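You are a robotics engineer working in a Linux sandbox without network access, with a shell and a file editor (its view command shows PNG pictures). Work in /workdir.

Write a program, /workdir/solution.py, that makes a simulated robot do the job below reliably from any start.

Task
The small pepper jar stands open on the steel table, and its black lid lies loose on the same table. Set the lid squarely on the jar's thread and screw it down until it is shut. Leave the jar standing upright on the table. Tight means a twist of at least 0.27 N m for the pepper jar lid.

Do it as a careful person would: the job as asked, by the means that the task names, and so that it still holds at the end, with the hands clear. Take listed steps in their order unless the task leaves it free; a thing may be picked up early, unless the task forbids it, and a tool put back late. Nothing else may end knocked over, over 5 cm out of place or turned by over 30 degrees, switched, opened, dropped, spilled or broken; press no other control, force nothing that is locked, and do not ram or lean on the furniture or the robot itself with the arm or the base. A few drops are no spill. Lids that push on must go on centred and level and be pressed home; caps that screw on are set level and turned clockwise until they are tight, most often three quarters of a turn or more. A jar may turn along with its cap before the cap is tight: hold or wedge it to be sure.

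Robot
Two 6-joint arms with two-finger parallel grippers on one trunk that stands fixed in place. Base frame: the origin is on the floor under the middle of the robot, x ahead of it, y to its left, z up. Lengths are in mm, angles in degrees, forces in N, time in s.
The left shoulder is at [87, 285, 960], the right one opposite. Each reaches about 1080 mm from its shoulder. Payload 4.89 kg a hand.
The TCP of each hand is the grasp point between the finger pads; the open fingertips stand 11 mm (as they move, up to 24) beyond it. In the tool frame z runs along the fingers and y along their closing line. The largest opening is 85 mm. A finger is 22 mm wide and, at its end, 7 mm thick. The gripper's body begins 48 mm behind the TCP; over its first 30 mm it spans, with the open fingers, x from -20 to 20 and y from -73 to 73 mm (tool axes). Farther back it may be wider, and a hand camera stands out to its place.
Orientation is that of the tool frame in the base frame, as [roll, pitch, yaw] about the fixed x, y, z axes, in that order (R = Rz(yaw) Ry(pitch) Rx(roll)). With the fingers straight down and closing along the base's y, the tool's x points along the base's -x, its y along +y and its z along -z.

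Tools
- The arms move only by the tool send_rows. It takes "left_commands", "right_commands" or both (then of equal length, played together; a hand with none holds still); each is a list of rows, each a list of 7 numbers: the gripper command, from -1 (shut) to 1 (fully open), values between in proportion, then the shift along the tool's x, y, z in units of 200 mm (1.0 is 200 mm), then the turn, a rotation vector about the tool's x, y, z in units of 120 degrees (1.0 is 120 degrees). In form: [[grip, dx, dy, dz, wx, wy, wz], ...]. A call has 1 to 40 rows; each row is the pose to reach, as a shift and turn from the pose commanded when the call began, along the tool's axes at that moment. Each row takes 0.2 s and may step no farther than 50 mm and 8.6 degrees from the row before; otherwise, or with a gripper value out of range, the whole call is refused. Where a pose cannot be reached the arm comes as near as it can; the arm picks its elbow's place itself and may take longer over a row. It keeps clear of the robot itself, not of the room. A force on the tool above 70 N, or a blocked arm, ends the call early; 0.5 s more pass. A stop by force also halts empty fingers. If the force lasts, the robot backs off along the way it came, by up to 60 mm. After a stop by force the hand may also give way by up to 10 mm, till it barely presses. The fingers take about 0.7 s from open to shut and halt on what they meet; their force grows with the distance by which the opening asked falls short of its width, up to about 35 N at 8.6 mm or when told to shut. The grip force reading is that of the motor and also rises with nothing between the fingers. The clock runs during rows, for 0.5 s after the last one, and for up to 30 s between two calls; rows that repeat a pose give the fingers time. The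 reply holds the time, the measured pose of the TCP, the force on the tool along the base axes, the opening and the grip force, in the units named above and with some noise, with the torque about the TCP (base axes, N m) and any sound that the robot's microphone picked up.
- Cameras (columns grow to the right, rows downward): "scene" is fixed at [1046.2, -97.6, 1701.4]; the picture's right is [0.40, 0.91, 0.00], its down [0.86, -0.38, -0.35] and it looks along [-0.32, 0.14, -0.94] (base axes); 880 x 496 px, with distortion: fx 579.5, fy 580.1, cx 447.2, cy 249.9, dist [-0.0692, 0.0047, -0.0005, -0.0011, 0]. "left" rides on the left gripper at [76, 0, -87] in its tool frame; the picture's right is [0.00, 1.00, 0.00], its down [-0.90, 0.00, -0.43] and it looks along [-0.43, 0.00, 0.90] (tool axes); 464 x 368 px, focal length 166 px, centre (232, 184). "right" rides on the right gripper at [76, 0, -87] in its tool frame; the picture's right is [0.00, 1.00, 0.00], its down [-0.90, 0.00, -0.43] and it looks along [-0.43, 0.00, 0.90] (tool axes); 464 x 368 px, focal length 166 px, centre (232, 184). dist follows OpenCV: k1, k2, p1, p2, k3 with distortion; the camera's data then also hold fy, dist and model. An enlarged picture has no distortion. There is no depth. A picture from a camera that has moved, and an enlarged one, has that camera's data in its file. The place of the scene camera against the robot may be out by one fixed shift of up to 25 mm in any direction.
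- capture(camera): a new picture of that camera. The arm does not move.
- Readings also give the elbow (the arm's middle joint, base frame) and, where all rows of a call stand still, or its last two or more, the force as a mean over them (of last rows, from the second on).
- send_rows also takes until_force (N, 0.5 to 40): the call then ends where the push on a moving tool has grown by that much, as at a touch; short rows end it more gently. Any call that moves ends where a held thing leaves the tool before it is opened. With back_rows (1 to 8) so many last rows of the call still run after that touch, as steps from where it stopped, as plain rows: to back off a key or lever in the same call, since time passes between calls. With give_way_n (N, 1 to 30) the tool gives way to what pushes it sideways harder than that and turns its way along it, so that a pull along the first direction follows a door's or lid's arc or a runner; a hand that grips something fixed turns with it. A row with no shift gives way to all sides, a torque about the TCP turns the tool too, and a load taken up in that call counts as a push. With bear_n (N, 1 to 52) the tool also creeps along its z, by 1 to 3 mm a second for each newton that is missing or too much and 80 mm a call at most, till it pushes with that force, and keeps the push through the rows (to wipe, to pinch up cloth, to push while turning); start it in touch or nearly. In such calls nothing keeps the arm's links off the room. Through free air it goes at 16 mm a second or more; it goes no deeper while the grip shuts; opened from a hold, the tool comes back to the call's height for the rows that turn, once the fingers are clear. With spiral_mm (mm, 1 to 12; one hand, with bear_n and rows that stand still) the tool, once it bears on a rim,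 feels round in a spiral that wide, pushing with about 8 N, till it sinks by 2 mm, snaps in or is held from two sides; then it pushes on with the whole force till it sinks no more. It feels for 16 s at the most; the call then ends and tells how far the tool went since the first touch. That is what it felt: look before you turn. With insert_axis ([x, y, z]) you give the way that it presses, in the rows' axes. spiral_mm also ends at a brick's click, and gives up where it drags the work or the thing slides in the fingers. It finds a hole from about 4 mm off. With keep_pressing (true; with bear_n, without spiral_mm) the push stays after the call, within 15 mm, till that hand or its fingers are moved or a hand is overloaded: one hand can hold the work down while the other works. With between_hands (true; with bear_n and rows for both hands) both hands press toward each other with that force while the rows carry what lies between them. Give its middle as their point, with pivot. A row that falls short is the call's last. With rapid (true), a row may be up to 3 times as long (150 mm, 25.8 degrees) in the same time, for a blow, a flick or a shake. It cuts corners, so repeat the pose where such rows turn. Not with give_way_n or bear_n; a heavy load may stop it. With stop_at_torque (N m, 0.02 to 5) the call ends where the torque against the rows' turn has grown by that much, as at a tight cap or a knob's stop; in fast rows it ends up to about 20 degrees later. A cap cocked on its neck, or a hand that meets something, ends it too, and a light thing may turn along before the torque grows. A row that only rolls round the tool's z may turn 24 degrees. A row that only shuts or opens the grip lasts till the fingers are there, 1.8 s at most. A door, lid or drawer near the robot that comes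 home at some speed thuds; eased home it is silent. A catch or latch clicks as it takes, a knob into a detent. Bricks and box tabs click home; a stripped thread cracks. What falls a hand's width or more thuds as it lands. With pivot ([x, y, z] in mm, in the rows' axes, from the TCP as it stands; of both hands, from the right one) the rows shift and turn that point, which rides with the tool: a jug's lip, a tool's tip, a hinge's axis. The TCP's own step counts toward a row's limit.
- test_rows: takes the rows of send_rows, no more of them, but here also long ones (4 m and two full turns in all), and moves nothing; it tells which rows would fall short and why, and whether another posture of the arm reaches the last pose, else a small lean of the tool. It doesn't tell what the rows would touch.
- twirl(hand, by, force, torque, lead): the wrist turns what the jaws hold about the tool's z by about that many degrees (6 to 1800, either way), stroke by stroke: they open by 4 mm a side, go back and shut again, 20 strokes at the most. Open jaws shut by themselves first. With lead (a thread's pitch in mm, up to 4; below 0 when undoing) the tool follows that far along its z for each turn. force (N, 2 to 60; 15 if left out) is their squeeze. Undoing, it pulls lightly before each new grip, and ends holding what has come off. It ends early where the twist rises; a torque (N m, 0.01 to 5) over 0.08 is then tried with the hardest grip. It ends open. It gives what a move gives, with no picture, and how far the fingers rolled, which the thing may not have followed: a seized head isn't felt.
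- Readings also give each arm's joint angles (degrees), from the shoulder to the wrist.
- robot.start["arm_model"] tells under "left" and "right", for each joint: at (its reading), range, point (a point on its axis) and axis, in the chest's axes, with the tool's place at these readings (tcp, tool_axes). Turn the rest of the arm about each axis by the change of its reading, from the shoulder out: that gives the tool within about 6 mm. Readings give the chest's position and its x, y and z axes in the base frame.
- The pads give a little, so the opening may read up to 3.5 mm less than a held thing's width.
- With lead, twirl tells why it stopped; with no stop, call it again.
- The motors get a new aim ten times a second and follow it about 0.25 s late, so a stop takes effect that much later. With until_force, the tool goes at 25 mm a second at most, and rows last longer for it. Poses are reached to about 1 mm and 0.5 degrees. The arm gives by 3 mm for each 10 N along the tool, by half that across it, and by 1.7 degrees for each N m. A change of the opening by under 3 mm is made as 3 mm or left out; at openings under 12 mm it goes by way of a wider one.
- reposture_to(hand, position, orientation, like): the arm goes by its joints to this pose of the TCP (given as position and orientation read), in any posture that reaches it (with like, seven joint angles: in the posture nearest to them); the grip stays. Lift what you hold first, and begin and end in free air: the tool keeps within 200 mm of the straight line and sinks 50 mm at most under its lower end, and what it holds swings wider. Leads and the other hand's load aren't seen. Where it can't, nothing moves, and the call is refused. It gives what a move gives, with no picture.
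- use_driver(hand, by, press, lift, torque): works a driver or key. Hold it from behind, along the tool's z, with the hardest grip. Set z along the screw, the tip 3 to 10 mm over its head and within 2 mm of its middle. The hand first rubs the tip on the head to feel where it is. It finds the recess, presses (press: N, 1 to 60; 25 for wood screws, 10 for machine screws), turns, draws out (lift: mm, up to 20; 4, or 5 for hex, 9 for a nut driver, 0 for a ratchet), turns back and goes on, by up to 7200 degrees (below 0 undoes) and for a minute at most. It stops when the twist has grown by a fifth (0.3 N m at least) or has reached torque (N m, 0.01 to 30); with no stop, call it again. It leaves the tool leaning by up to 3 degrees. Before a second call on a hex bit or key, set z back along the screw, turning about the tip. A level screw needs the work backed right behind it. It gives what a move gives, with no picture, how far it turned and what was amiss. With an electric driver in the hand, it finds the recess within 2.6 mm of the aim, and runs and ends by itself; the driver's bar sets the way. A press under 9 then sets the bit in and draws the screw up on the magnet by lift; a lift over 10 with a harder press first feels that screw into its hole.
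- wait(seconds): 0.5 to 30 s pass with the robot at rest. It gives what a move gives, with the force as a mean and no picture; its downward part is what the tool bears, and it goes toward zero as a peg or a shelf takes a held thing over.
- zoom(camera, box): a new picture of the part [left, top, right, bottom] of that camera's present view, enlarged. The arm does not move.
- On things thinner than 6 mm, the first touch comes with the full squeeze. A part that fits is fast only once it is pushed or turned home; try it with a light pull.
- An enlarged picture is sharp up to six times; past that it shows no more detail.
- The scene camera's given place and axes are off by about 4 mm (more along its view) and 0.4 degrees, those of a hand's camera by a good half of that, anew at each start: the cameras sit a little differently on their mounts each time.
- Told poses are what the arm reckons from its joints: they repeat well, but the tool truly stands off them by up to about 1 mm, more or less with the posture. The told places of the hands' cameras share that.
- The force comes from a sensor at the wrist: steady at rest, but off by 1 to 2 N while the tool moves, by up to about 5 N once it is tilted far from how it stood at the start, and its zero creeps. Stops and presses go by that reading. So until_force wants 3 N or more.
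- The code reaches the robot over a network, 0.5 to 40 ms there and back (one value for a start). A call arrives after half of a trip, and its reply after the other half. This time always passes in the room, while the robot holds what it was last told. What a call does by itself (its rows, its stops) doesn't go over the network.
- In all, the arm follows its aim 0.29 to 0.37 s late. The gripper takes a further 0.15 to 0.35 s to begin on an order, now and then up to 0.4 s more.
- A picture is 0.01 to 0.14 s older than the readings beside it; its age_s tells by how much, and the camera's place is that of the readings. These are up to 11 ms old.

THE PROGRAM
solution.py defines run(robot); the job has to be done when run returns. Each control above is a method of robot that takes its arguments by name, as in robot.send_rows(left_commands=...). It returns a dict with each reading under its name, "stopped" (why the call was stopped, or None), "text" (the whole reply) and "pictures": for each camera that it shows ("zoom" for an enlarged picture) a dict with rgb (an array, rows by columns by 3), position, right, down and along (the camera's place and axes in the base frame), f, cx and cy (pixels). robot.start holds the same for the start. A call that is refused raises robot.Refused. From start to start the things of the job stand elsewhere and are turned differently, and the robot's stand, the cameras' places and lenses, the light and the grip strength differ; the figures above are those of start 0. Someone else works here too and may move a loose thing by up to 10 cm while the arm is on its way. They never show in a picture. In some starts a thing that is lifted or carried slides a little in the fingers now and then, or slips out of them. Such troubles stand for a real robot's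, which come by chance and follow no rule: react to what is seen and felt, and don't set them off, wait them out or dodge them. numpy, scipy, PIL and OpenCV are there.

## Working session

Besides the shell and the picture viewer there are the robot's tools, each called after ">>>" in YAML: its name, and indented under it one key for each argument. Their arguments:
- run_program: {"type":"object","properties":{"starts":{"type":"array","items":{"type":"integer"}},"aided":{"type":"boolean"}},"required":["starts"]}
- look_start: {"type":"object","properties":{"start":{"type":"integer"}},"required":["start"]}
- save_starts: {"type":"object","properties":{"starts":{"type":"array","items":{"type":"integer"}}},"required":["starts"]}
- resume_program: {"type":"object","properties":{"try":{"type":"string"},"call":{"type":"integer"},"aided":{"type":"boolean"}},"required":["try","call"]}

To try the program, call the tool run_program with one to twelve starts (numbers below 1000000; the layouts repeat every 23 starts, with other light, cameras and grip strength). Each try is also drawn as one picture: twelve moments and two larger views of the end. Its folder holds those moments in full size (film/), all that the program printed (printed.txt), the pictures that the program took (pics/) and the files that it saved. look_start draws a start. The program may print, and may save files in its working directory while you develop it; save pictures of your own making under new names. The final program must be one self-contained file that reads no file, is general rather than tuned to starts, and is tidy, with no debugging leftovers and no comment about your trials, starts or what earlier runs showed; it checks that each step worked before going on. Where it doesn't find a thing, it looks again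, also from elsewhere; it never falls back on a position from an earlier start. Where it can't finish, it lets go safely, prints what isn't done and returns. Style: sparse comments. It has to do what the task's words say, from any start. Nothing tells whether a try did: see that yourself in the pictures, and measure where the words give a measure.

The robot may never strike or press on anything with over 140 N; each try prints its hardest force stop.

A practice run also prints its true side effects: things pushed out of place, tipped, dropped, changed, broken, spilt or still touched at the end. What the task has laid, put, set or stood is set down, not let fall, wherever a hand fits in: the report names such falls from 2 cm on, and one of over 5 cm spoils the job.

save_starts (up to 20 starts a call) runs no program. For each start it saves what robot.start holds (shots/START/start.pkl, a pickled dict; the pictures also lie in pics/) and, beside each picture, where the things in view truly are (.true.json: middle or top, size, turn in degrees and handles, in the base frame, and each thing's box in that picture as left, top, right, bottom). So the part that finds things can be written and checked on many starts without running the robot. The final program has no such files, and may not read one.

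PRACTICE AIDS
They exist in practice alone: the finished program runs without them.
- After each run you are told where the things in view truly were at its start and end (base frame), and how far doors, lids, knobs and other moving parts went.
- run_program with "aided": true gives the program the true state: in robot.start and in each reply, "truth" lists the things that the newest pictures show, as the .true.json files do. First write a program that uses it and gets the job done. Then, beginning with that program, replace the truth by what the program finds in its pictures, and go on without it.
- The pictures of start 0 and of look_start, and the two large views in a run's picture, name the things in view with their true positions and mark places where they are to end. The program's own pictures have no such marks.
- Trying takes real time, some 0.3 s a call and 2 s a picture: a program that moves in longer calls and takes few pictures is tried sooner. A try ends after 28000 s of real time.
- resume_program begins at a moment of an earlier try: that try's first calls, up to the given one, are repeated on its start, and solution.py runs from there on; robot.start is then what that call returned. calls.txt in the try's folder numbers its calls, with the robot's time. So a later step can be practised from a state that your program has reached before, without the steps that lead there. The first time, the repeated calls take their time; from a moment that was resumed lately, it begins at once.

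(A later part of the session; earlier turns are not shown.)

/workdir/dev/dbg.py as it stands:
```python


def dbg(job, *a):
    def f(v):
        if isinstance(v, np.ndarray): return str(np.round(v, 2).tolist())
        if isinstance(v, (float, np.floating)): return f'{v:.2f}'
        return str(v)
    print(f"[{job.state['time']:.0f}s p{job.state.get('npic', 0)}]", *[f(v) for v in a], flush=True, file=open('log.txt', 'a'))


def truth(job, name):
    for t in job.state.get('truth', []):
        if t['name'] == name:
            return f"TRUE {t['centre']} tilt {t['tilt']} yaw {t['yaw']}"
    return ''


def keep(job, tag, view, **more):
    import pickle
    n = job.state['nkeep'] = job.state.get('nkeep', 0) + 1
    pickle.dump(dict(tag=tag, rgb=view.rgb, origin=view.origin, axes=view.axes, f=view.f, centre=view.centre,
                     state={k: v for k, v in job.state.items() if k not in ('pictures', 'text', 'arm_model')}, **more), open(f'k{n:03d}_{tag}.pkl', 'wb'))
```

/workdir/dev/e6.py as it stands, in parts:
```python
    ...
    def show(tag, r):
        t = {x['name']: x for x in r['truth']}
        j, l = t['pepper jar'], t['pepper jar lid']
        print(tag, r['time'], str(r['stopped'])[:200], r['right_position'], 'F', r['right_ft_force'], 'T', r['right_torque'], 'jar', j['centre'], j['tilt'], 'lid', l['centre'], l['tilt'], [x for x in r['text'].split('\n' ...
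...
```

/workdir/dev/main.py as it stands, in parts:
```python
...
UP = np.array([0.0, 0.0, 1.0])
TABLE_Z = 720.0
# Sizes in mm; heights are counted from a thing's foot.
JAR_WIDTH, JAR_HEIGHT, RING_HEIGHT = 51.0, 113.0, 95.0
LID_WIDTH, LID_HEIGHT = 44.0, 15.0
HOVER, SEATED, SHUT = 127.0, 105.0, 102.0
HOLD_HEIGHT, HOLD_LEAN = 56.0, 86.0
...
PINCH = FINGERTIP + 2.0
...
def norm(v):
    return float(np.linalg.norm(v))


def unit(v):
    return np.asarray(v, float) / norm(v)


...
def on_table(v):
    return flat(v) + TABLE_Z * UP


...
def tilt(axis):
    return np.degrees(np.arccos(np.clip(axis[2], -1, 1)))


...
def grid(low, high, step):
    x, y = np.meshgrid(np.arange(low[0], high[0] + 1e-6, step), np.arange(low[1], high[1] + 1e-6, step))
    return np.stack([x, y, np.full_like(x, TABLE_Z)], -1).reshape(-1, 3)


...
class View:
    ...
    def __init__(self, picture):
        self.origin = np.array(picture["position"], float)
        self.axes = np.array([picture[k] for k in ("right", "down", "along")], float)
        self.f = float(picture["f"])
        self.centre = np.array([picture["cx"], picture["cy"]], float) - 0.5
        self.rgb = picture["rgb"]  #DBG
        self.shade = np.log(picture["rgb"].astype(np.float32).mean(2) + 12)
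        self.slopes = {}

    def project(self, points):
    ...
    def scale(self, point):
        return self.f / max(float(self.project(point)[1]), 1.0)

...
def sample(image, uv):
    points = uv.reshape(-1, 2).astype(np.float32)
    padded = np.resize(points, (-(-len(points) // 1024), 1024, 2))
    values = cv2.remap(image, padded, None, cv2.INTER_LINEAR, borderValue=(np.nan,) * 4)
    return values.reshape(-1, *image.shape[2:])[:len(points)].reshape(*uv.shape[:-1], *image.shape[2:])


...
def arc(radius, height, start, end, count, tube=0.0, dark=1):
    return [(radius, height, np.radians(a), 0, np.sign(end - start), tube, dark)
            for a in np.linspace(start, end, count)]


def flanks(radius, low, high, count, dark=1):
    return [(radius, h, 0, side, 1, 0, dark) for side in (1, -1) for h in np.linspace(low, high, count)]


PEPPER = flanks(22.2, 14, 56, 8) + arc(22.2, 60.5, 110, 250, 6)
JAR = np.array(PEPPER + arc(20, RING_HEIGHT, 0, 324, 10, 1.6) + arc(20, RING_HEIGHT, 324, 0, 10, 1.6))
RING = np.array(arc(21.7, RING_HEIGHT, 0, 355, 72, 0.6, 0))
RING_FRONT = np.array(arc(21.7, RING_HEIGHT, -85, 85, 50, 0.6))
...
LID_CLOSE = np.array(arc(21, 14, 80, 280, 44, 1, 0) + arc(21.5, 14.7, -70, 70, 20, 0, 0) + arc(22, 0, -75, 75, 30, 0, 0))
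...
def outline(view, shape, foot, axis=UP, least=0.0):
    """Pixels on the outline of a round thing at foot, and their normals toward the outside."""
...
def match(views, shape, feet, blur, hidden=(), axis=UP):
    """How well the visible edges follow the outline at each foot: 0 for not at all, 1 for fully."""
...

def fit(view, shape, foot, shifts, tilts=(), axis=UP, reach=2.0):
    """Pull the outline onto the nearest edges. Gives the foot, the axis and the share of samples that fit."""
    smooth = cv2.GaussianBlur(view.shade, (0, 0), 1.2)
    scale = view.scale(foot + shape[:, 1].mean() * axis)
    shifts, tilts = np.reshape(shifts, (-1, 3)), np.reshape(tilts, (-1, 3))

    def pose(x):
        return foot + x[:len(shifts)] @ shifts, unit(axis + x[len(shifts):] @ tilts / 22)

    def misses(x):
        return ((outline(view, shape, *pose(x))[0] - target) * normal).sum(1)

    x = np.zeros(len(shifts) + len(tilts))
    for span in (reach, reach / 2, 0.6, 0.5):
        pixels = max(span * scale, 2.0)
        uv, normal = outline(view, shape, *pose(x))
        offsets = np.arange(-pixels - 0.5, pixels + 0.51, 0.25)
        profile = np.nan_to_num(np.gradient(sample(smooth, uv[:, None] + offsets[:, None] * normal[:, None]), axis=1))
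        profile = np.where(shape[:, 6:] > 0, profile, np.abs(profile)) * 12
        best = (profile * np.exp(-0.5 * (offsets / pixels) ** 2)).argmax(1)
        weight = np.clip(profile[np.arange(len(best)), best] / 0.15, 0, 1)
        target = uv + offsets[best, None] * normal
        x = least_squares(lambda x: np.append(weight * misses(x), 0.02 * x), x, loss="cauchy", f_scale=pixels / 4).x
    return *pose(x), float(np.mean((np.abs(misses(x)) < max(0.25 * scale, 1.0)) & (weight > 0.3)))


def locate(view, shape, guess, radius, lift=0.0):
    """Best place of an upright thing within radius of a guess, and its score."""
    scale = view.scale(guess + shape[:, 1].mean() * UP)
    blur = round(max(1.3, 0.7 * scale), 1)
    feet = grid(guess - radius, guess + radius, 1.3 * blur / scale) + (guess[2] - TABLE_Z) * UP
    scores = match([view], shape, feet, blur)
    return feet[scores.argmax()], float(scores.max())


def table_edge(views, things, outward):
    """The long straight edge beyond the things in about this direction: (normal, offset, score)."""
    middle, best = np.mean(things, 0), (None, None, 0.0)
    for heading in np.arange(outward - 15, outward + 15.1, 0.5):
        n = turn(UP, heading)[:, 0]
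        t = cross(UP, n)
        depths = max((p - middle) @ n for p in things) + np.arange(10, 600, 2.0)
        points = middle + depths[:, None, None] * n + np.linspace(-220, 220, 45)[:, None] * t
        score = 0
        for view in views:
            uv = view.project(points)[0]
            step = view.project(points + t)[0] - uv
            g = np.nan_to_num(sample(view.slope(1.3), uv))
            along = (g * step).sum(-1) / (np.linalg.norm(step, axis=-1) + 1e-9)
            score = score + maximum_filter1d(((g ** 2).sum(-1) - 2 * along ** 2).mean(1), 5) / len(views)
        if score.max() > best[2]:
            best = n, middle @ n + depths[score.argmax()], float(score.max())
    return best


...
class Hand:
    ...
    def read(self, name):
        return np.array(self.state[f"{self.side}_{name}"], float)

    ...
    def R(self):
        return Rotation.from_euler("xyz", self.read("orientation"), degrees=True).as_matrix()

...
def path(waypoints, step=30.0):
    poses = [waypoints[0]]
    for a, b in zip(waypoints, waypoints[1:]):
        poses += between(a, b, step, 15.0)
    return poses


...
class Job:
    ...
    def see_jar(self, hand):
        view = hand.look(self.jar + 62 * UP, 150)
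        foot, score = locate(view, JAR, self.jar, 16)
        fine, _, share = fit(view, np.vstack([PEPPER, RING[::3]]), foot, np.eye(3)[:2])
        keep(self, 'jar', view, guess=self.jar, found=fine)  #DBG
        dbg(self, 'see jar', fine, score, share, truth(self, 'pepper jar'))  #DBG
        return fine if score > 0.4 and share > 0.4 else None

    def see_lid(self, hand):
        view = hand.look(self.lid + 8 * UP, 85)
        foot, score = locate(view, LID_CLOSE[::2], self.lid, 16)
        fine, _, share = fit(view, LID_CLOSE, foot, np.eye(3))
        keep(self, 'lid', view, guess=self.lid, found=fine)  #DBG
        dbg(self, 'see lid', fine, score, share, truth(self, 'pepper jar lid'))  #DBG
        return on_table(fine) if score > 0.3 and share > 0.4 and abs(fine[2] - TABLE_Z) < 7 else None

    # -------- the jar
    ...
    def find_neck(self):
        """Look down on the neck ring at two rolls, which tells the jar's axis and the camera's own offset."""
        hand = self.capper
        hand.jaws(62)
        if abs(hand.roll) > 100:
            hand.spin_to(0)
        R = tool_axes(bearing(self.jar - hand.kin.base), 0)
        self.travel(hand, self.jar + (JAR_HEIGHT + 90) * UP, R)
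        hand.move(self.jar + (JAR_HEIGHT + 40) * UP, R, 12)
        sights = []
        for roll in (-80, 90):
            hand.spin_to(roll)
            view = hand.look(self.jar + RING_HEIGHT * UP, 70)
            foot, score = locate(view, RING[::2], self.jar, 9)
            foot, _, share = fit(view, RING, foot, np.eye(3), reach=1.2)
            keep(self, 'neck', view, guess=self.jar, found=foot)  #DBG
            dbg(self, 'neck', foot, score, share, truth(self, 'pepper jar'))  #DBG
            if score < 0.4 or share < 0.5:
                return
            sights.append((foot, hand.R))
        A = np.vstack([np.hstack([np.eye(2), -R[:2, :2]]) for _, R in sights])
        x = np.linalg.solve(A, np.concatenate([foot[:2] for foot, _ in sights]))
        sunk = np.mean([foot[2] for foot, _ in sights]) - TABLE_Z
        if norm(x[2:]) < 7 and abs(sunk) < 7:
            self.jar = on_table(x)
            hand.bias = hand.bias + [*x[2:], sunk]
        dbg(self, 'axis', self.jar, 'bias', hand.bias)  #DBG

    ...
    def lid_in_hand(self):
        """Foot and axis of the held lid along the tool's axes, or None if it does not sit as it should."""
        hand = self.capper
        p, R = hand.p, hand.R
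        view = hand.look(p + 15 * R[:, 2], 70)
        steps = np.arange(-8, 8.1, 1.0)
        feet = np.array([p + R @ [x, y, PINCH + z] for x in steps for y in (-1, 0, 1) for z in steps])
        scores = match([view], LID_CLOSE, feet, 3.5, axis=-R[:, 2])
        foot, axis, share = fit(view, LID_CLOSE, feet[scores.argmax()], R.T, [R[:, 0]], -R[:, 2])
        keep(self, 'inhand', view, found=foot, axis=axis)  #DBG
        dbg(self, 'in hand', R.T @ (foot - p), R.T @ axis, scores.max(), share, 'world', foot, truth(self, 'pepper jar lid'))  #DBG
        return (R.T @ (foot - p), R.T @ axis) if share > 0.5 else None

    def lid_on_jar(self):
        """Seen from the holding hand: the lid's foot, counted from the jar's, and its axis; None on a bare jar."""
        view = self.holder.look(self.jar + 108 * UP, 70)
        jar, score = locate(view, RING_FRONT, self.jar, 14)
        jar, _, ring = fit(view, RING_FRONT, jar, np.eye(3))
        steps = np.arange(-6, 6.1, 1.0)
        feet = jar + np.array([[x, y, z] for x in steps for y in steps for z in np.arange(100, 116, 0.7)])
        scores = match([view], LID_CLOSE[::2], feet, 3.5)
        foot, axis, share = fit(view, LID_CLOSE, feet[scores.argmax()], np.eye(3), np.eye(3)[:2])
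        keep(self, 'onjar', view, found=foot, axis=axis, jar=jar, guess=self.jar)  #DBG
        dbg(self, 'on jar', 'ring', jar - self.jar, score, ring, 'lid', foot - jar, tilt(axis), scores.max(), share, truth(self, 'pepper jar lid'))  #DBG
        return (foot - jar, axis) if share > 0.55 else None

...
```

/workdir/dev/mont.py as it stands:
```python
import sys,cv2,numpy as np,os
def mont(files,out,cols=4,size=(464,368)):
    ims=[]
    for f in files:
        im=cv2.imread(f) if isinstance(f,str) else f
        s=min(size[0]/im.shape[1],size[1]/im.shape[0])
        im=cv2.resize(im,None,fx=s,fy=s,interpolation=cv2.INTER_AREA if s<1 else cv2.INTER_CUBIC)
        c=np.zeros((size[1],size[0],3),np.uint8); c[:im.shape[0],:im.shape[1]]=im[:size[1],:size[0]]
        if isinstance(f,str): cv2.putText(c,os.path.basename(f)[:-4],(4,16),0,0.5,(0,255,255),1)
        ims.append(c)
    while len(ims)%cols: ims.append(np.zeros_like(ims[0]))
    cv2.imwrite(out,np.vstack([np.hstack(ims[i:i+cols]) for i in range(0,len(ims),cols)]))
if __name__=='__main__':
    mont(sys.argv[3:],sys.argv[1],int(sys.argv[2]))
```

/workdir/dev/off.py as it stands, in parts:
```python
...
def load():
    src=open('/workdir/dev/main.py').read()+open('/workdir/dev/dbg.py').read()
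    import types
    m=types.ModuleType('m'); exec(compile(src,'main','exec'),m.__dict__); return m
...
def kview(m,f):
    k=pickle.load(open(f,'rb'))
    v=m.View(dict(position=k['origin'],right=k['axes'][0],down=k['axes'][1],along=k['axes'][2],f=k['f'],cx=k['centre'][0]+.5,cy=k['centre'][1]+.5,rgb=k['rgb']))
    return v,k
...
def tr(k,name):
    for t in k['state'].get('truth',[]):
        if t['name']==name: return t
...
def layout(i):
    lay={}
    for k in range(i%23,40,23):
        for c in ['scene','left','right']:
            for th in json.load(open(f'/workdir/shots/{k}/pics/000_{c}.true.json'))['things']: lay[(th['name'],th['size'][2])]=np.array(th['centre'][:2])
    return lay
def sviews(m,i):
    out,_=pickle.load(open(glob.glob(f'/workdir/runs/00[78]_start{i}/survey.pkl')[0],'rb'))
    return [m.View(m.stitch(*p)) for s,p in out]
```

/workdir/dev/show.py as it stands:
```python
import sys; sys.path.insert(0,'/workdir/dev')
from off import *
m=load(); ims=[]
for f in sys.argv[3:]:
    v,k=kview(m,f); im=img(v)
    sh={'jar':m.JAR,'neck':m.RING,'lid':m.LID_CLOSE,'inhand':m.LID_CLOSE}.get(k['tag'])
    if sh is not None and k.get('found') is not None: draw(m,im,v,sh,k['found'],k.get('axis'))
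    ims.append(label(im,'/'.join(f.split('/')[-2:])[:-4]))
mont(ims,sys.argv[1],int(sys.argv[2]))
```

View /workdir/dev/a.png

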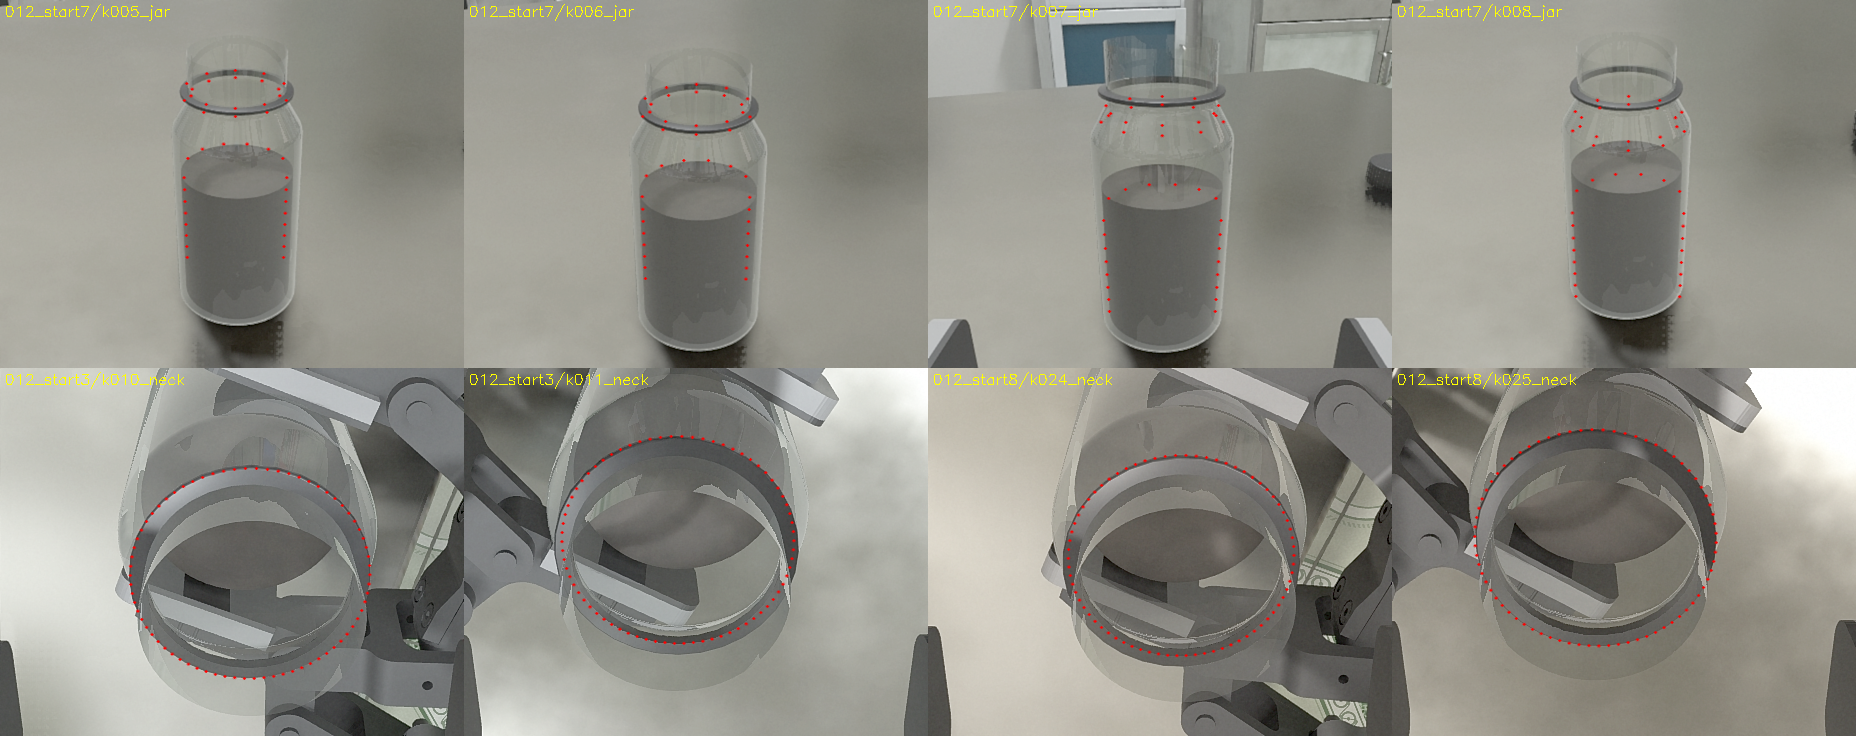

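```bash
cd /workdir && cat > /tmp/d.py <<'E'
import sys; sys.path.insert(0,'/workdir/dev')
from off import *
from scipy.optimize import minimize
m=load(); np.set_printoptions(precision=2,suppress=True)
RH=96.5
RING=np.array(m.arc(21.7,RH,0,355,72,0.6,1))
def loc(v,shape,g,r):
    sc=v.scale(g+shape[:,1].mean()*m.UP); blur=round(max(1.3,.7*sc),1); st=1.3*blur/sc
    a=np.arange(-r,r+.01,st); z=np.arange(-8,8.01,st)
    feet=g+np.stack(np.meshgrid(a,a,z),-1).reshape(-1,3)
    s=m.match([v],shape,feet,blur); return feet[s.argmax()],s.max()
for st in [0,1,2,3,5,6,7,8]:
  fs=sorted(glob.glob(f'runs/012_start{st}/k*_jar.pkl'))[:4]
  for f in fs:
    v,k=kview(m,f); t=tr(k,'pepper jar')
    if not t: continue
    t=np.array(t['centre']); t[2]=720
    g,s=loc(v,RING[::3],t,10)
    foot,_,share=m.fit(v,RING,g,np.eye(3),reach=1)
    # pepper radius / top / bottom given the ring anchor
    rs=np.arange(21,26,0.1); sr=[m.match([v],np.array(m.flanks(r,20,56,12)),foot[None],1.3)[0] for r in rs]; r=rs[np.argmax(sr)]
    hs=np.arange(56,68,0.1); sh=[m.match([v],np.array(m.arc(23.3,h,110,250,20)),foot[None],1.3)[0] for h in hs]
    bs=np.arange(-3,8,0.1); sb=[m.match([v],np.array(m.arc(23.3,h,-50,50,20)),foot[None],1.3)[0] for h in bs]
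    print(st,foot-t,round(share,2),'dist',int(np.linalg.norm(v.origin-foot-RH*m.UP)),'r',round(r,1),'top',round(hs[np.argmax(sh)],1),'bot',round(bs[np.argmax(sb)],1),round(max(sb),2))
E
python3 /tmp/d.py
```

```text
0 [1.97 2.24 1.95] 0.96 dist 286 r 23.2 top 61.5 bot 2.3 0.93
0 [2.2  1.82 1.96] 0.93 dist 271 r 23.2 top 61.6 bot 2.4 0.93
0 [-0.25  0.87  2.97] 0.99 dist 186 r 22.9 top 61.7 bot 3.3 0.93
0 [0.22 0.86 2.28] 0.99 dist 135 r 23.1 top 61.5 bot 3.4 0.88
1 [-0.5   2.45 -1.5 ] 0.9 dist 274 r 23.3 top 61.4 bot 1.9 0.95
1 [-4.67  4.12  0.67] 0.86 dist 191 r 22.9 top 61.8 bot 3.6 0.95
1 [-3.45  3.47 -0.11] 0.93 dist 140 r 23.0 top 61.6 bot 3.4 0.94
1 [-3.07  3.16 -0.22] 0.92 dist 92 r 23.2 top 61.6 bot 3.2 0.84
2 [ 3.39  0.94 -2.38] 1.0 dist 284 r 23.0 top 61.7 bot 2.5 0.94
2 [ 1.49  0.79 -1.59] 1.0 dist 195 r 22.9 top 61.6 bot 2.9 0.95
2 [ 1.31  0.53 -2.12] 0.99 dist 148 r 22.9 top 61.5 bot 3.4 0.92
2 [ 1.32  0.17 -2.46] 0.99 dist 98 r 23.1 top 61.6 bot 0.6 0.86
3 [ 0.1  -4.2   1.05] 0.92 dist 278 r 23.4 top 61.5 bot 1.9 0.93
3 [-2.03 -3.03  2.32] 0.99 dist 187 r 23.1 top 61.5 bot 2.5 0.92
3 [-1.8  -3.02  2.2 ] 0.94 dist 136 r 23.3 top 61.4 bot 2.7 0.9
3 [-2.1  -2.9   2.12] 0.92 dist 88 r 23.3 top 61.5 bot 7.9 0.59
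5 [-2.73 -2.4  -0.54] 0.93 dist 279 r 23.3 top 61.6 bot 1.7 0.94
5 [-5.56 -0.41  1.49] 0.99 dist 190 r 23.0 top 61.7 bot 2.8 0.94
5 [-4.84 -0.39  1.36] 0.97 dist 138 r 23.2 top 61.4 bot 3.0 0.91
5 [-4.6  -0.14  0.85] 0.94 dist 87 r 23.5 top 61.0 bot 6.8 0.59
6 [ 3.97 -1.6  -1.73] 0.83 dist 283 r 23.4 top 61.3 bot 0.9 0.92
6 [ 1.   -0.18  0.65] 0.99 dist 193 r 23.2 top 61.5 bot 1.5 0.93
6 [ 0.94 -0.19  0.58] 0.93 dist 139 r 23.3 top 61.2 bot -1.2 0.89
6 [0.46 0.23 0.44] 0.9 dist 90 r 23.4 top 61.3 bot 7.9 0.33
7 [3.3  0.82 2.95] 0.94 dist 283 r 23.3 top 61.4 bot 1.4 0.93
7 [2.86 1.18 3.01] 0.92 dist 269 r 23.3 top 61.4 bot 1.5 0.92
7 [1.29 2.03 4.77] 0.94 dist 183 r 23.2 top 61.3 bot 2.0 0.92
7 [3.12 1.31 3.21] 0.96 dist 287 r 23.3 top 61.4 bot 1.5 0.93
8 [0.36 0.04 1.75] 0.96 dist 280 r 23.3 top 61.4 bot 1.9 0.94
8 [-2.21  0.58  2.95] 1.0 dist 185 r 23.1 top 61.5 bot 2.7 0.94
8 [-2.43  0.56  3.18] 0.99 dist 134 r 23.1 top 61.5 bot 3.1 0.91
8 [-2.35  0.36  2.67] 0.9 dist 86 r 23.3 top 61.5 bot 7.9 0.4
```

```bash
cd /workdir && python3 - <<'E'
s=open('dev/main.py').read()
def rep(a,b,n=1):
    global s
    assert s.count(a)==n,(a,s.count(a))
    s=s.replace(a,b)
rep("51.0, 113.0, 95.0","51.0, 113.0, 96.5")
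rep("HOVER, SEATED, SHUT = 127.0, 105.0, 102.0","HOVER, SEATED, SHUT = 127.0, 104.5, 101.5")
rep("PEPPER = flanks(22.2, 14, 56, 8) + arc(22.2, 60.5, 110, 250, 6)","PEPPER = flanks(23.2, 14, 56, 8) + arc(23.2, 61.5, 110, 250, 6)")
rep("arc(20, RING_HEIGHT, 0, 324, 10, 1.6) + arc(20, RING_HEIGHT, 324, 0, 10, 1.6))","arc(20.5, RING_HEIGHT, 0, 324, 10, 1.6) + arc(20.5, RING_HEIGHT, 324, 0, 10, 1.6))\nJAR_CLOSE = np.array(PEPPER + arc(21.7, RING_HEIGHT, 0, 350, 36, 0.6))")
i=s.index("def locate("); j=s.index("def table_edge(")
s=s[:i]+'''def locate(view, shape, guess, radius, rise=9.0):
    """Find an upright thing near a guess. Gives its foot and the share of its outline that fits."""
    scale = view.scale(guess + shape[:, 1].mean() * UP)
    blur = round(max(1.3, 0.7 * scale), 1)
    across, up = [np.arange(-span, span + 0.01, 1.3 * blur / scale) for span in (radius, rise)]
    feet = guess + np.stack(np.meshgrid(across, across, up), -1).reshape(-1, 3)
    scores = match([view], shape[::2], feet, blur)
    foot, _, share = fit(view, shape, feet[scores.argmax()], np.eye(3), reach=1.2)
    view.score = float(scores.max())  #DBG
    return foot, share


'''+s[j:]
rep('''        foot, score = locate(view, JAR, self.jar, 16)
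        fine, _, share = fit(view, np.vstack([PEPPER, RING[::3]]), foot, np.eye(3)[:2])
        keep(self, 'jar', view, guess=self.jar, found=fine)  #DBG
        dbg(self, 'see jar', fine, score, share, truth(self, 'pepper jar'))  #DBG
        return fine if score > 0.4 and share > 0.4 else None
''','''        foot, share = locate(view, JAR_CLOSE, self.jar, 16)
        keep(self, 'jar', view, guess=self.jar, found=foot)  #DBG
        dbg(self, 'see jar', foot, view.score, share, truth(self, 'pepper jar'))  #DBG
        return on_table(foot) if share > 0.65 else None
''')
rep('''        foot, score = locate(view, LID_CLOSE[::2], self.lid, 16)
        fine, _, share = fit(view, LID_CLOSE, foot, np.eye(3))
        keep(self, 'lid', view, guess=self.lid, found=fine)  #DBG
        dbg(self, 'see lid', fine, score, share, truth(self, 'pepper jar lid'))  #DBG
        return on_table(fine) if score > 0.3 and share > 0.4 and abs(fine[2] - TABLE_Z) < 7 else None
''','''        foot, share = locate(view, LID_CLOSE, self.lid, 16, 6)
        keep(self, 'lid', view, guess=self.lid, found=foot)  #DBG
        dbg(self, 'see lid', foot, view.score, share, truth(self, 'pepper jar lid'))  #DBG
        return on_table(foot) if share > 0.55 else None
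''')
rep('''            foot, score = locate(view, RING[::2], self.jar, 9)
            foot, _, share = fit(view, RING, foot, np.eye(3), reach=1.2)
''','''            foot, share = locate(view, RING, self.jar, 12)
''')
rep("dbg(self, 'neck', foot, score, share,","dbg(self, 'neck', foot, view.score, share,")
rep("if score < 0.4 or share < 0.5:","if share < 0.7:")
rep('''        jar, score = locate(view, RING_FRONT, self.jar, 14)
        jar, _, ring = fit(view, RING_FRONT, jar, np.eye(3))
''','''        jar, ring = locate(view, RING_FRONT, self.jar, 12)
''')
rep("jar - self.jar, score, ring,","jar - self.jar, ring,")
open('dev/main.py','w').write(s)
s=open('dev/show.py').read()
s=s.replace("'jar':m.JAR,","'jar':m.JAR_CLOSE,'onjar':m.LID_CLOSE,")
open('dev/show.py','w').write(s)
E
cat > /tmp/e.py <<'E'
import sys; sys.path.insert(0,'/workdir/dev')
from off import *
import time
m=load(); np.set_printoptions(precision=1,suppress=True)
for tag,sh,name,r,rise in [('neck',m.RING,'pepper jar',12,9),('jar',m.JAR_CLOSE,'pepper jar',16,9),('lid',m.LID_CLOSE,'pepper jar lid',16,6)]:
  for d in sorted(glob.glob('runs/01[12]_start*')):
    line=f'{tag} {d[5:]} '
    for f in sorted(glob.glob(f'{d}/k*_{tag}.pkl'))[:5]:
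        v,k=kview(m,f); t=tr(k,name)
        if not t: continue
        t=np.array(t['centre']); t[2]=720; t0=time.time()
        foot,share=m.locate(v,sh,k['guess'],r,rise)
        line+=f"| {foot-t} {v.score:.2f} {share:.2f} "
    print(line, round(time.time()-t0,1))
for i in range(23):
    V=sviews(m,i); feet=m.grid((600,-350),(1300,800),5.0); s=m.match(V,m.JAR,feet,1.3); b=feet[s.argmax()]
    print(i,b[:2]-layout(i)[('pepper jar',113.0)],round(s.max(),2),round(s[np.linalg.norm(feet-b,axis=1)>50].max(),2),end=' | ')
E
python3 /tmp/e.py
```

```text
neck 011_start4 | [0.4 1.1 0.8] 0.79 0.90 | [-2.1 -1.   2. ] 0.83 0.90  0.2
neck 012_start0 | [-2.   1.5  1.6] 0.78 0.93 | [ 0.8 -0.5  2.7] 0.84 0.86  0.2
neck 012_start1 | [-1.5  2.6  0.9] 0.78 0.92 | [ 1.4 -1.1  1.9] 0.75 0.96  0.2
neck 012_start2 | [-0.6  1.9  1.1] 0.76 0.89 | [ 0.  -1.8  2.4] 0.78 0.99  0.2
neck 012_start3 | [-0.2  1.6  3.5] 0.84 0.89 | [ 0.6 -2.2 -3.8] 0.83 0.64  0.2
neck 012_start5 | [-0.7  4.3 -2.2] 0.73 0.89 | [  1.2  -7.1 -10.1] 0.74 0.67  0.2
neck 012_start6 | [ 1.1  0.9 -0.8] 0.80 0.94 | [-0.7 -1.1  0.6] 0.80 0.92  0.1
neck 012_start7  0.1
neck 012_start8 | [-0.4  0.7  1.2] 0.78 0.93 | [-2.1  0.8  2.7] 0.76 0.93  0.1
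jar 011_start4 | [ 8.1 -3.6 -4.4] 0.96 0.97 | [ 7.8 -3.3 -3. ] 0.94 0.98 | [ 6.9 -2.9 -3. ] 0.96 1.00 | [ 6.2 -2.8 -2.7] 0.97 0.98 | [ 7.2 -1.5 -2.7] 0.96 0.97  0.2
jar 012_start0 | [2.2 2.2 1.8] 0.95 0.97 | [2.9 1.8 1.6] 0.95 0.95 | [1.2 1.  2.6] 0.96 0.97 | [0.6 0.9 2.2] 0.97 1.00 | [0.5 0.5 2. ] 0.95 0.98  0.2
jar 012_start1 | [-1.1  2.7 -1.2] 0.94 0.97 | [-2.2  3.1  0.1] 0.88 0.93 | [-2.6  3.  -0.4] 0.94 0.95 | [-2.9  3.1 -0.3] 0.94 0.93 | [-3.4  1.4 -0.3] 0.97 0.98  0.2
jar 012_start2 | [ 4.5  0.8 -2.9] 0.96 1.00 | [ 2.9  0.5 -1.9] 0.96 1.00 | [ 1.7  0.5 -2.3] 0.97 0.97 | [ 1.6  0.1 -2.6] 0.97 0.97 | [ 1.   0.6 -2.5] 0.97 1.00  0.2
jar 012_start3 | [-0.2 -4.3  1.1] 0.94 0.98 | [-1.8 -3.4  2.2] 0.94 0.97 | [-2.  -3.2  2.2] 0.93 0.95 | [-2.1 -3.2  2. ] 0.90 0.95 | [-2.2 -3.6  2.3] 0.96 0.97  0.2
jar 012_start5 | [-3.  -2.2 -0.3] 0.90 0.95 | [-4.4 -1.1  1.2] 0.93 1.00 | [-4.7 -0.4  1.3] 0.94 0.97 | [-4.8  0.   1.1] 0.92 0.95 | [-4.5 -2.2  0.9] 0.93 0.93  0.2
jar 012_start6 | [ 3.4 -1.2 -1.4] 0.81 0.91 | [ 1.5 -0.4  0.5] 0.90 0.97 | [0.8 0.1 0.7] 0.91 0.95 | [0.2 0.4 0.7] 0.91 0.95 | [ 0.8 -0.   0.7] 0.95 0.98  0.2
jar 012_start7 | [2.8 0.8 3.2] 0.96 0.98 | [2.2 1.2 3.3] 0.95 0.97 | [1.2 2.  4.8] 0.92 0.97 | [2.9 1.2 3.3] 0.96 0.97 | [1.9 1.8 4.4] 0.81 0.93  0.2
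jar 012_start8 | [ 0.3 -0.2  1.8] 0.96 0.98 | [-1.5  0.3  2.7] 0.96 1.00 | [-1.8  0.3  2.9] 0.97 0.97 | [-2.2  0.1  2.6] 0.96 0.91 | [-2.3 -0.3  2.6] 0.96 0.97  0.2
lid 011_start4 | [-3.5 -1.6  1. ] 0.89 0.74 | [-3.3 -1.2  1.2] 0.89 0.93 | [-4.4 -2.   3.6] 0.86 0.88 | [-3.4 -1.3  2. ] 0.82 0.81  0.2
lid 012_start0 | [-0.5  0.8 -1.7] 0.88 0.73 | [ 0.1  0.3 -1.5] 0.91 0.94 | [-5.9 -1.1 10.5] 0.89 0.49 | [-1.3 -0.2 -0.1] 0.71 0.81  0.2
lid 012_start1 | [-5.4 -2.6  6.7] 0.87 0.60 | [-0.1 -0.2 -1.3] 0.91 0.91 | [-0.3 -0.3 -2.1] 0.86 0.88 | [-0.1  0.  -1.2] 0.73 0.83  0.2
lid 012_start2 | [ 0.   0.5 -1.4] 0.92 0.73 | [ 0.   0.1 -1.6] 0.90 0.88 | [-5.1 -1.1  9.7] 0.90 0.54 | [-0.3  0.3 -1.1] 0.79 0.85  0.2
lid 012_start3 | [-3.1 -1.4  0.9] 0.81 0.86 | [-2.7 -1.   0.8] 0.91 0.94 | [-1.7 -1.4  2.3] 0.88 0.87 | [-1.6 -1.3  2.7] 0.84 0.90  0.2
lid 012_start5 | [ 0.   0.4 -2.8] 0.92 0.78 | [-0.2 -0.  -1.7] 0.85 0.95 | [-0.1  0.3 -2.5] 0.87 0.83 | [-0.3 -0.3 -1.6] 0.80 0.83  0.2
lid 012_start6 | [-0.4 -0.9 -1.9] 0.91 0.82 | [-0.2 -1.  -1.5] 0.89 0.89 | [-2.1 -1.6  0.5] 0.89 0.85 | [-0.9 -1.  -0.8] 0.81 0.83  0.2
lid 012_start7  0.2
lid 012_start8 | [-1.  -0.3 -0.9] 0.89 0.84 | [-2.1 -0.7  1. ] 0.91 0.94 | [-2.2 -0.5  1.7] 0.88 0.89 | [-2.7 -0.5  2. ] 0.78 0.82  0.2
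0 [-5.  1.] 0.57 0.29 | 1 [5. 0.] 0.75 0.24 | 2 [-3. -3.] 0.48 0.24 | 3 [-1.  2.] 0.7 0.22 | 4 [ 3. -2.] 0.73 0.26 | 5 [1. 0.] 0.65 0.27 | 6 [ 0. -3.] 0.7 0.24 | 7 [-2.  4.] 0.65 0.23 | 8 [0. 0.] 0.67 0.24 | 9 [4. 0.] 0.7 0.3 | 10 [1. 4.] 0.62 0.35 | 11 [-1. -2.] 0.75 0.28 | 12 [-4.  1.] 0.54 0.33 | 13 [ 0. -2.] 0.51 0.24 | 14 [4. 2.] 0.69 0.27 | 15 [0. 3.] 0.8 0.26 | 16 [4. 3.] 0.67 0.28 | 17 [1. 3.] 0.54 0.26 | 18 [ 0. -3.] 0.81 0.28 | 19 [0. 3.] 0.72 0.2 | 20 [-5. -3.] 0.52 0.2 | 21 [4. 0.] 0.75 0.28 | 22 [ 5. -2.] 0.58 0.3 | 
```

```bash
cd /workdir && python3 - <<'E'
s=open('dev/main.py').read()
def rep(a,b,n=1):
    global s
    assert s.count(a)==n,(a,s.count(a))
    s=s.replace(a,b)
i=s.index("def fit("); j=s.index("def table_edge(")
s=s[:i]+'''def fit(view, shape, foot, axis, tilts):
    """Pull the outline onto the nearest edges. Gives the foot, the axis and the share of samples that fit."""
    scale = view.scale(foot + shape[:, 1].mean() * axis)
    tilts = np.reshape(tilts, (-1, 3))

    def pose(x):
        return foot + x[:3], unit(axis + x[3:] @ tilts / 22)

    def misses(x):
        return ((outline(view, shape, *pose(x))[0] - target) * normal).sum(1)

    x = np.zeros(3 + len(tilts))
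    for span in (1.4, 0.9, 0.6, 0.5):
        pixels = max(span * scale, 2.0)
        uv, normal = outline(view, shape, *pose(x))
        offsets = np.arange(-pixels - 0.5, pixels + 0.51, 0.25)
        profile = sample(view.smooth, uv[:, None] + offsets[:, None] * normal[:, None])
        profile = np.nan_to_num(np.gradient(profile, axis=1)) * 12
        profile = np.where(shape[:, 6:] > 0, profile, np.abs(profile))
        best = (profile * np.exp(-0.5 * (offsets / pixels) ** 2)).argmax(1)
        weight = np.clip(profile[np.arange(len(best)), best] / 0.15, 0, 1)
        target = uv + offsets[best, None] * normal
        x = least_squares(lambda x: np.append(weight * misses(x), 0.02 * x), x, loss="cauchy", f_scale=pixels / 4).x
    return *pose(x), float(np.mean((np.abs(misses(x)) < max(0.25 * scale, 1.0)) & (weight > 0.3)))


def locate(view, shape, guess, radius, rise, axis=UP, tilts=()):
    """The best fit of an outline within radius beside a guess and within rise above or below it."""
    scale = view.scale(guess + shape[:, 1].mean() * axis)
    blur = round(max(1.3, 0.7 * scale), 1)
    across, up = [np.arange(-span, span + 0.01, 1.3 * blur / scale) for span in (radius, rise)]
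    feet = guess + np.stack(np.meshgrid(across, across, up), -1).reshape(-1, 3)
    scores = match([view], shape[::2], feet, blur, axis=axis)
    view.score = float(scores.max())  #DBG
    fits = []
    for _ in range(6):
        peak = feet[scores.argmax()]
        fits.append(fit(view, shape, peak, axis, tilts))
        scores[np.linalg.norm(feet - peak, axis=1) < 3] = -1
    return max(fits, key=lambda found: found[2])


'''+s[j:]
rep("        self.slopes = {}\n","        self.smooth = cv2.GaussianBlur(self.shade, (0, 0), 1.2)\n        self.slopes = {}\n")
rep("foot, share = locate(view, JAR_CLOSE, self.jar, 16)","foot, _, share = locate(view, JAR_CLOSE, self.jar, 16, 9)")
rep("foot, share = locate(view, LID_CLOSE, self.lid, 16, 6)","foot, _, share = locate(view, LID_CLOSE, self.lid, 16, 6)")
rep("foot, share = locate(view, RING, self.jar, 12)","foot, _, share = locate(view, RING, self.jar, 12, 9)")
rep("jar, ring = locate(view, RING_FRONT, self.jar, 12)","jar, _, ring = locate(view, RING_FRONT, self.jar, 12, 9)")
rep('''        steps = np.arange(-8, 8.1, 1.0)
        feet = np.array([p + R @ [x, y, PINCH + z] for x in steps for y in (-1, 0, 1) for z in steps])
        scores = match([view], LID_CLOSE, feet, 3.5, axis=-R[:, 2])
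        foot, axis, share = fit(view, LID_CLOSE, feet[scores.argmax()], R.T, [R[:, 0]], -R[:, 2])
''','''        foot, axis, share = locate(view, LID_CLOSE, p + PINCH * R[:, 2], 9, 8, -R[:, 2], R[:, 0])
''')
rep("R.T @ axis, scores.max(), share","R.T @ axis, view.score, share")
rep('''        steps = np.arange(-6, 6.1, 1.0)
        feet = jar + np.array([[x, y, z] for x in steps for y in steps for z in np.arange(100, 116, 0.7)])
        scores = match([view], LID_CLOSE[::2], feet, 3.5)
        foot, axis, share = fit(view, LID_CLOSE, feet[scores.argmax()], np.eye(3), np.eye(3)[:2])
''','''        foot, axis, share = locate(view, LID_CLOSE, jar + 108 * UP, 7, 8, UP, np.eye(3)[:2])
''')
rep("tilt(axis), scores.max(), share","tilt(axis), view.score, share")
open('dev/main.py','w').write(s)
E
cat > /tmp/e.py <<'E'
import sys; sys.path.insert(0,'/workdir/dev')
from off import *
import time
m=load(); np.set_printoptions(precision=1,suppress=True)
for tag,sh,name,r,rise in [('neck',m.RING,'pepper jar',12,9),('lid',m.LID_CLOSE,'pepper jar lid',16,6)]:
  for d in sorted(glob.glob('runs/01[12]_start*')):
    line=f'{tag} {d[5:]} '
    for f in sorted(glob.glob(f'{d}/k*_{tag}.pkl'))[:5]:
        v,k=kview(m,f); t=tr(k,name)
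        if not t: continue
        t=np.array(t['centre']); t[2]=720; t0=time.time()
        foot,_,share=m.locate(v,sh,k['guess'],r,rise)
        line+=f"| {foot-t} {share:.2f} "
    print(line, round(time.time()-t0,1))
for d in sorted(glob.glob('runs/012_start*')):
    line=f'onjar {d[5:]} '
    for f in sorted(glob.glob(f'{d}/k*_onjar.pkl')):
        v,k=kview(m,f)
        jar,_,ring=m.locate(v,m.RING_FRONT,k['guess'],12,9)
        foot,axis,share=m.locate(v,m.LID_CLOSE,jar+108*m.UP,7,8,m.UP,np.eye(3)[:2])
        line+=f"| {ring:.2f} {foot-jar} {m.tilt(axis):.1f} {share:.2f} "
    print(line)
E
python3 /tmp/e.py; python3 dev/show.py dev/a.png 4 runs/012_start[035]/k*onjar* runs/012_start[03]/k*inhand* runs/012_start0/k015*
```

```text
neck 011_start4 | [0.4 1.  0.8] 0.92 | [-2.2 -1.   2. ] 0.92  0.3
neck 012_start0 | [-5.6 12.6 -1.7] 0.96 | [ 0.8 -0.4  2.7] 0.88  0.3
neck 012_start1 | [-1.5  2.6  1. ] 0.90 | [ 1.4 -1.1  1.9] 0.96  0.3
neck 012_start2 | [-0.5  1.9  1.2] 0.92 | [ 0.  -1.9  2.3] 0.99  0.3
neck 012_start3 | [-0.2  1.6  3.5] 0.93 | [-0.8  0.4  4.5] 0.93  0.3
neck 012_start5 | [-0.7  4.2 -2.2] 0.90 | [ 0.  -4.3 -1.6] 0.92  0.3
neck 012_start6 | [ 1.1  0.9 -0.8] 0.93 | [-0.7 -1.1  0.5] 0.92  0.3
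neck 012_start7  0.3
neck 012_start8 | [-5.2 10.8 -1.9] 0.93 | [-2.1  0.7  2.6] 0.93  0.3
lid 011_start4 | [-2.7 -1.3 -0.4] 0.85 | [-3.3 -1.1  1.1] 0.96 | [-4.3 -2.   3.5] 0.88 | [-3.4 -1.3  1.9] 0.85  0.4
lid 012_start0 | [ 0.8  1.2 -3.4] 0.79 | [ 0.1  0.3 -1.5] 0.95 | [-0.3  0.7 -2.2] 0.88 | [-1.2 -0.1 -0.2] 0.86  0.4
lid 012_start1 | [ 0.7 -0.3 -3.1] 0.85 | [-0.1 -0.2 -1.4] 0.95 | [-0.3 -0.3 -2.2] 0.90 | [-0.1  0.  -1.2] 0.85  0.4
lid 012_start2 | [ 0.6  0.7 -2.5] 0.84 | [-0.   0.1 -1.6] 0.94 | [ 0.2  0.6 -1.9] 0.90 | [-0.3  0.3 -1.2] 0.86  0.3
lid 012_start3 | [-3.1 -1.4  0.9] 0.88 | [-2.7 -1.   0.8] 0.99 | [-1.6 -1.4  2.2] 0.88 | [-1.6 -1.3  2.7] 0.88  0.4
lid 012_start5 | [-1.6 -0.3  0.1] 0.81 | [-0.3 -0.1 -1.5] 0.91 | [-1.4 -0.3  0.3] 0.85 | [ 0.2 -0.  -2.3] 0.89  0.3
lid 012_start6 | [-0.5 -0.9 -1.8] 0.85 | [-0.2 -1.  -1.4] 0.91 | [-1.  -1.2 -1.9] 0.88 | [-1.  -1.1 -0.8] 0.83  0.4
lid 012_start7  0.4
lid 012_start8 | [-1.  -0.3 -1. ] 0.85 | [-2.1 -0.7  1. ] 0.97 | [-2.2 -0.5  1.8] 0.90 | [-2.7 -0.5  2. ] 0.83  0.4
onjar 012_start0 | 1.00 [  1.9  -2.  100.1] 5.8 0.40 | 1.00 [ -0.2  -0.  104.5] 0.6 0.86 | 1.00 [ -0.9   0.  101.7] 0.1 0.85 
onjar 012_start1 | 1.00 [ -6.3  -0.7 101.2] 4.2 0.46 | 1.00 [ -0.2  -0.  104.4] 0.5 0.87 | 1.00 [ -0.4  -0.1 101.5] 0.5 0.85 
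onjar 012_start2 | 1.00 [-1.1  0.1 97.1] 1.1 0.51 | 1.00 [ -0.4  -0.  104.5] 0.4 0.85 | 1.00 [ -0.6  -0.1 101.6] 0.4 0.86 
onjar 012_start3 | 1.00 [-1.   0.1 97.1] 1.2 0.57 | 1.00 [ -0.2  -0.  104.4] 0.2 0.87 | 1.00 [ -0.6  -0.  101.4] 0.4 0.85 
onjar 012_start5 | 1.00 [  2.3   2.7 100. ] 6.9 0.39 | 1.00 [ -0.2  -0.  104.3] 0.4 0.91 | 1.00 [  0.1   0.  101.3] 0.9 0.87 
onjar 012_start6 | 1.00 [ 2.7 -0.2 99.8] 4.8 0.41 | 1.00 [ -0.2   0.  104.4] 0.5 0.89 | 1.00 [ -0.9   0.  101.6] 0.7 0.88 
onjar 012_start7 
onjar 012_start8 | 1.00 [ -7.7   2.3 101.7] 4.5 0.40 | 1.00 [ -0.3  -0.1 104.4] 0.4 0.87 | 1.00 [ -0.5  -0.1 101.5] 0.1 0.74 
```

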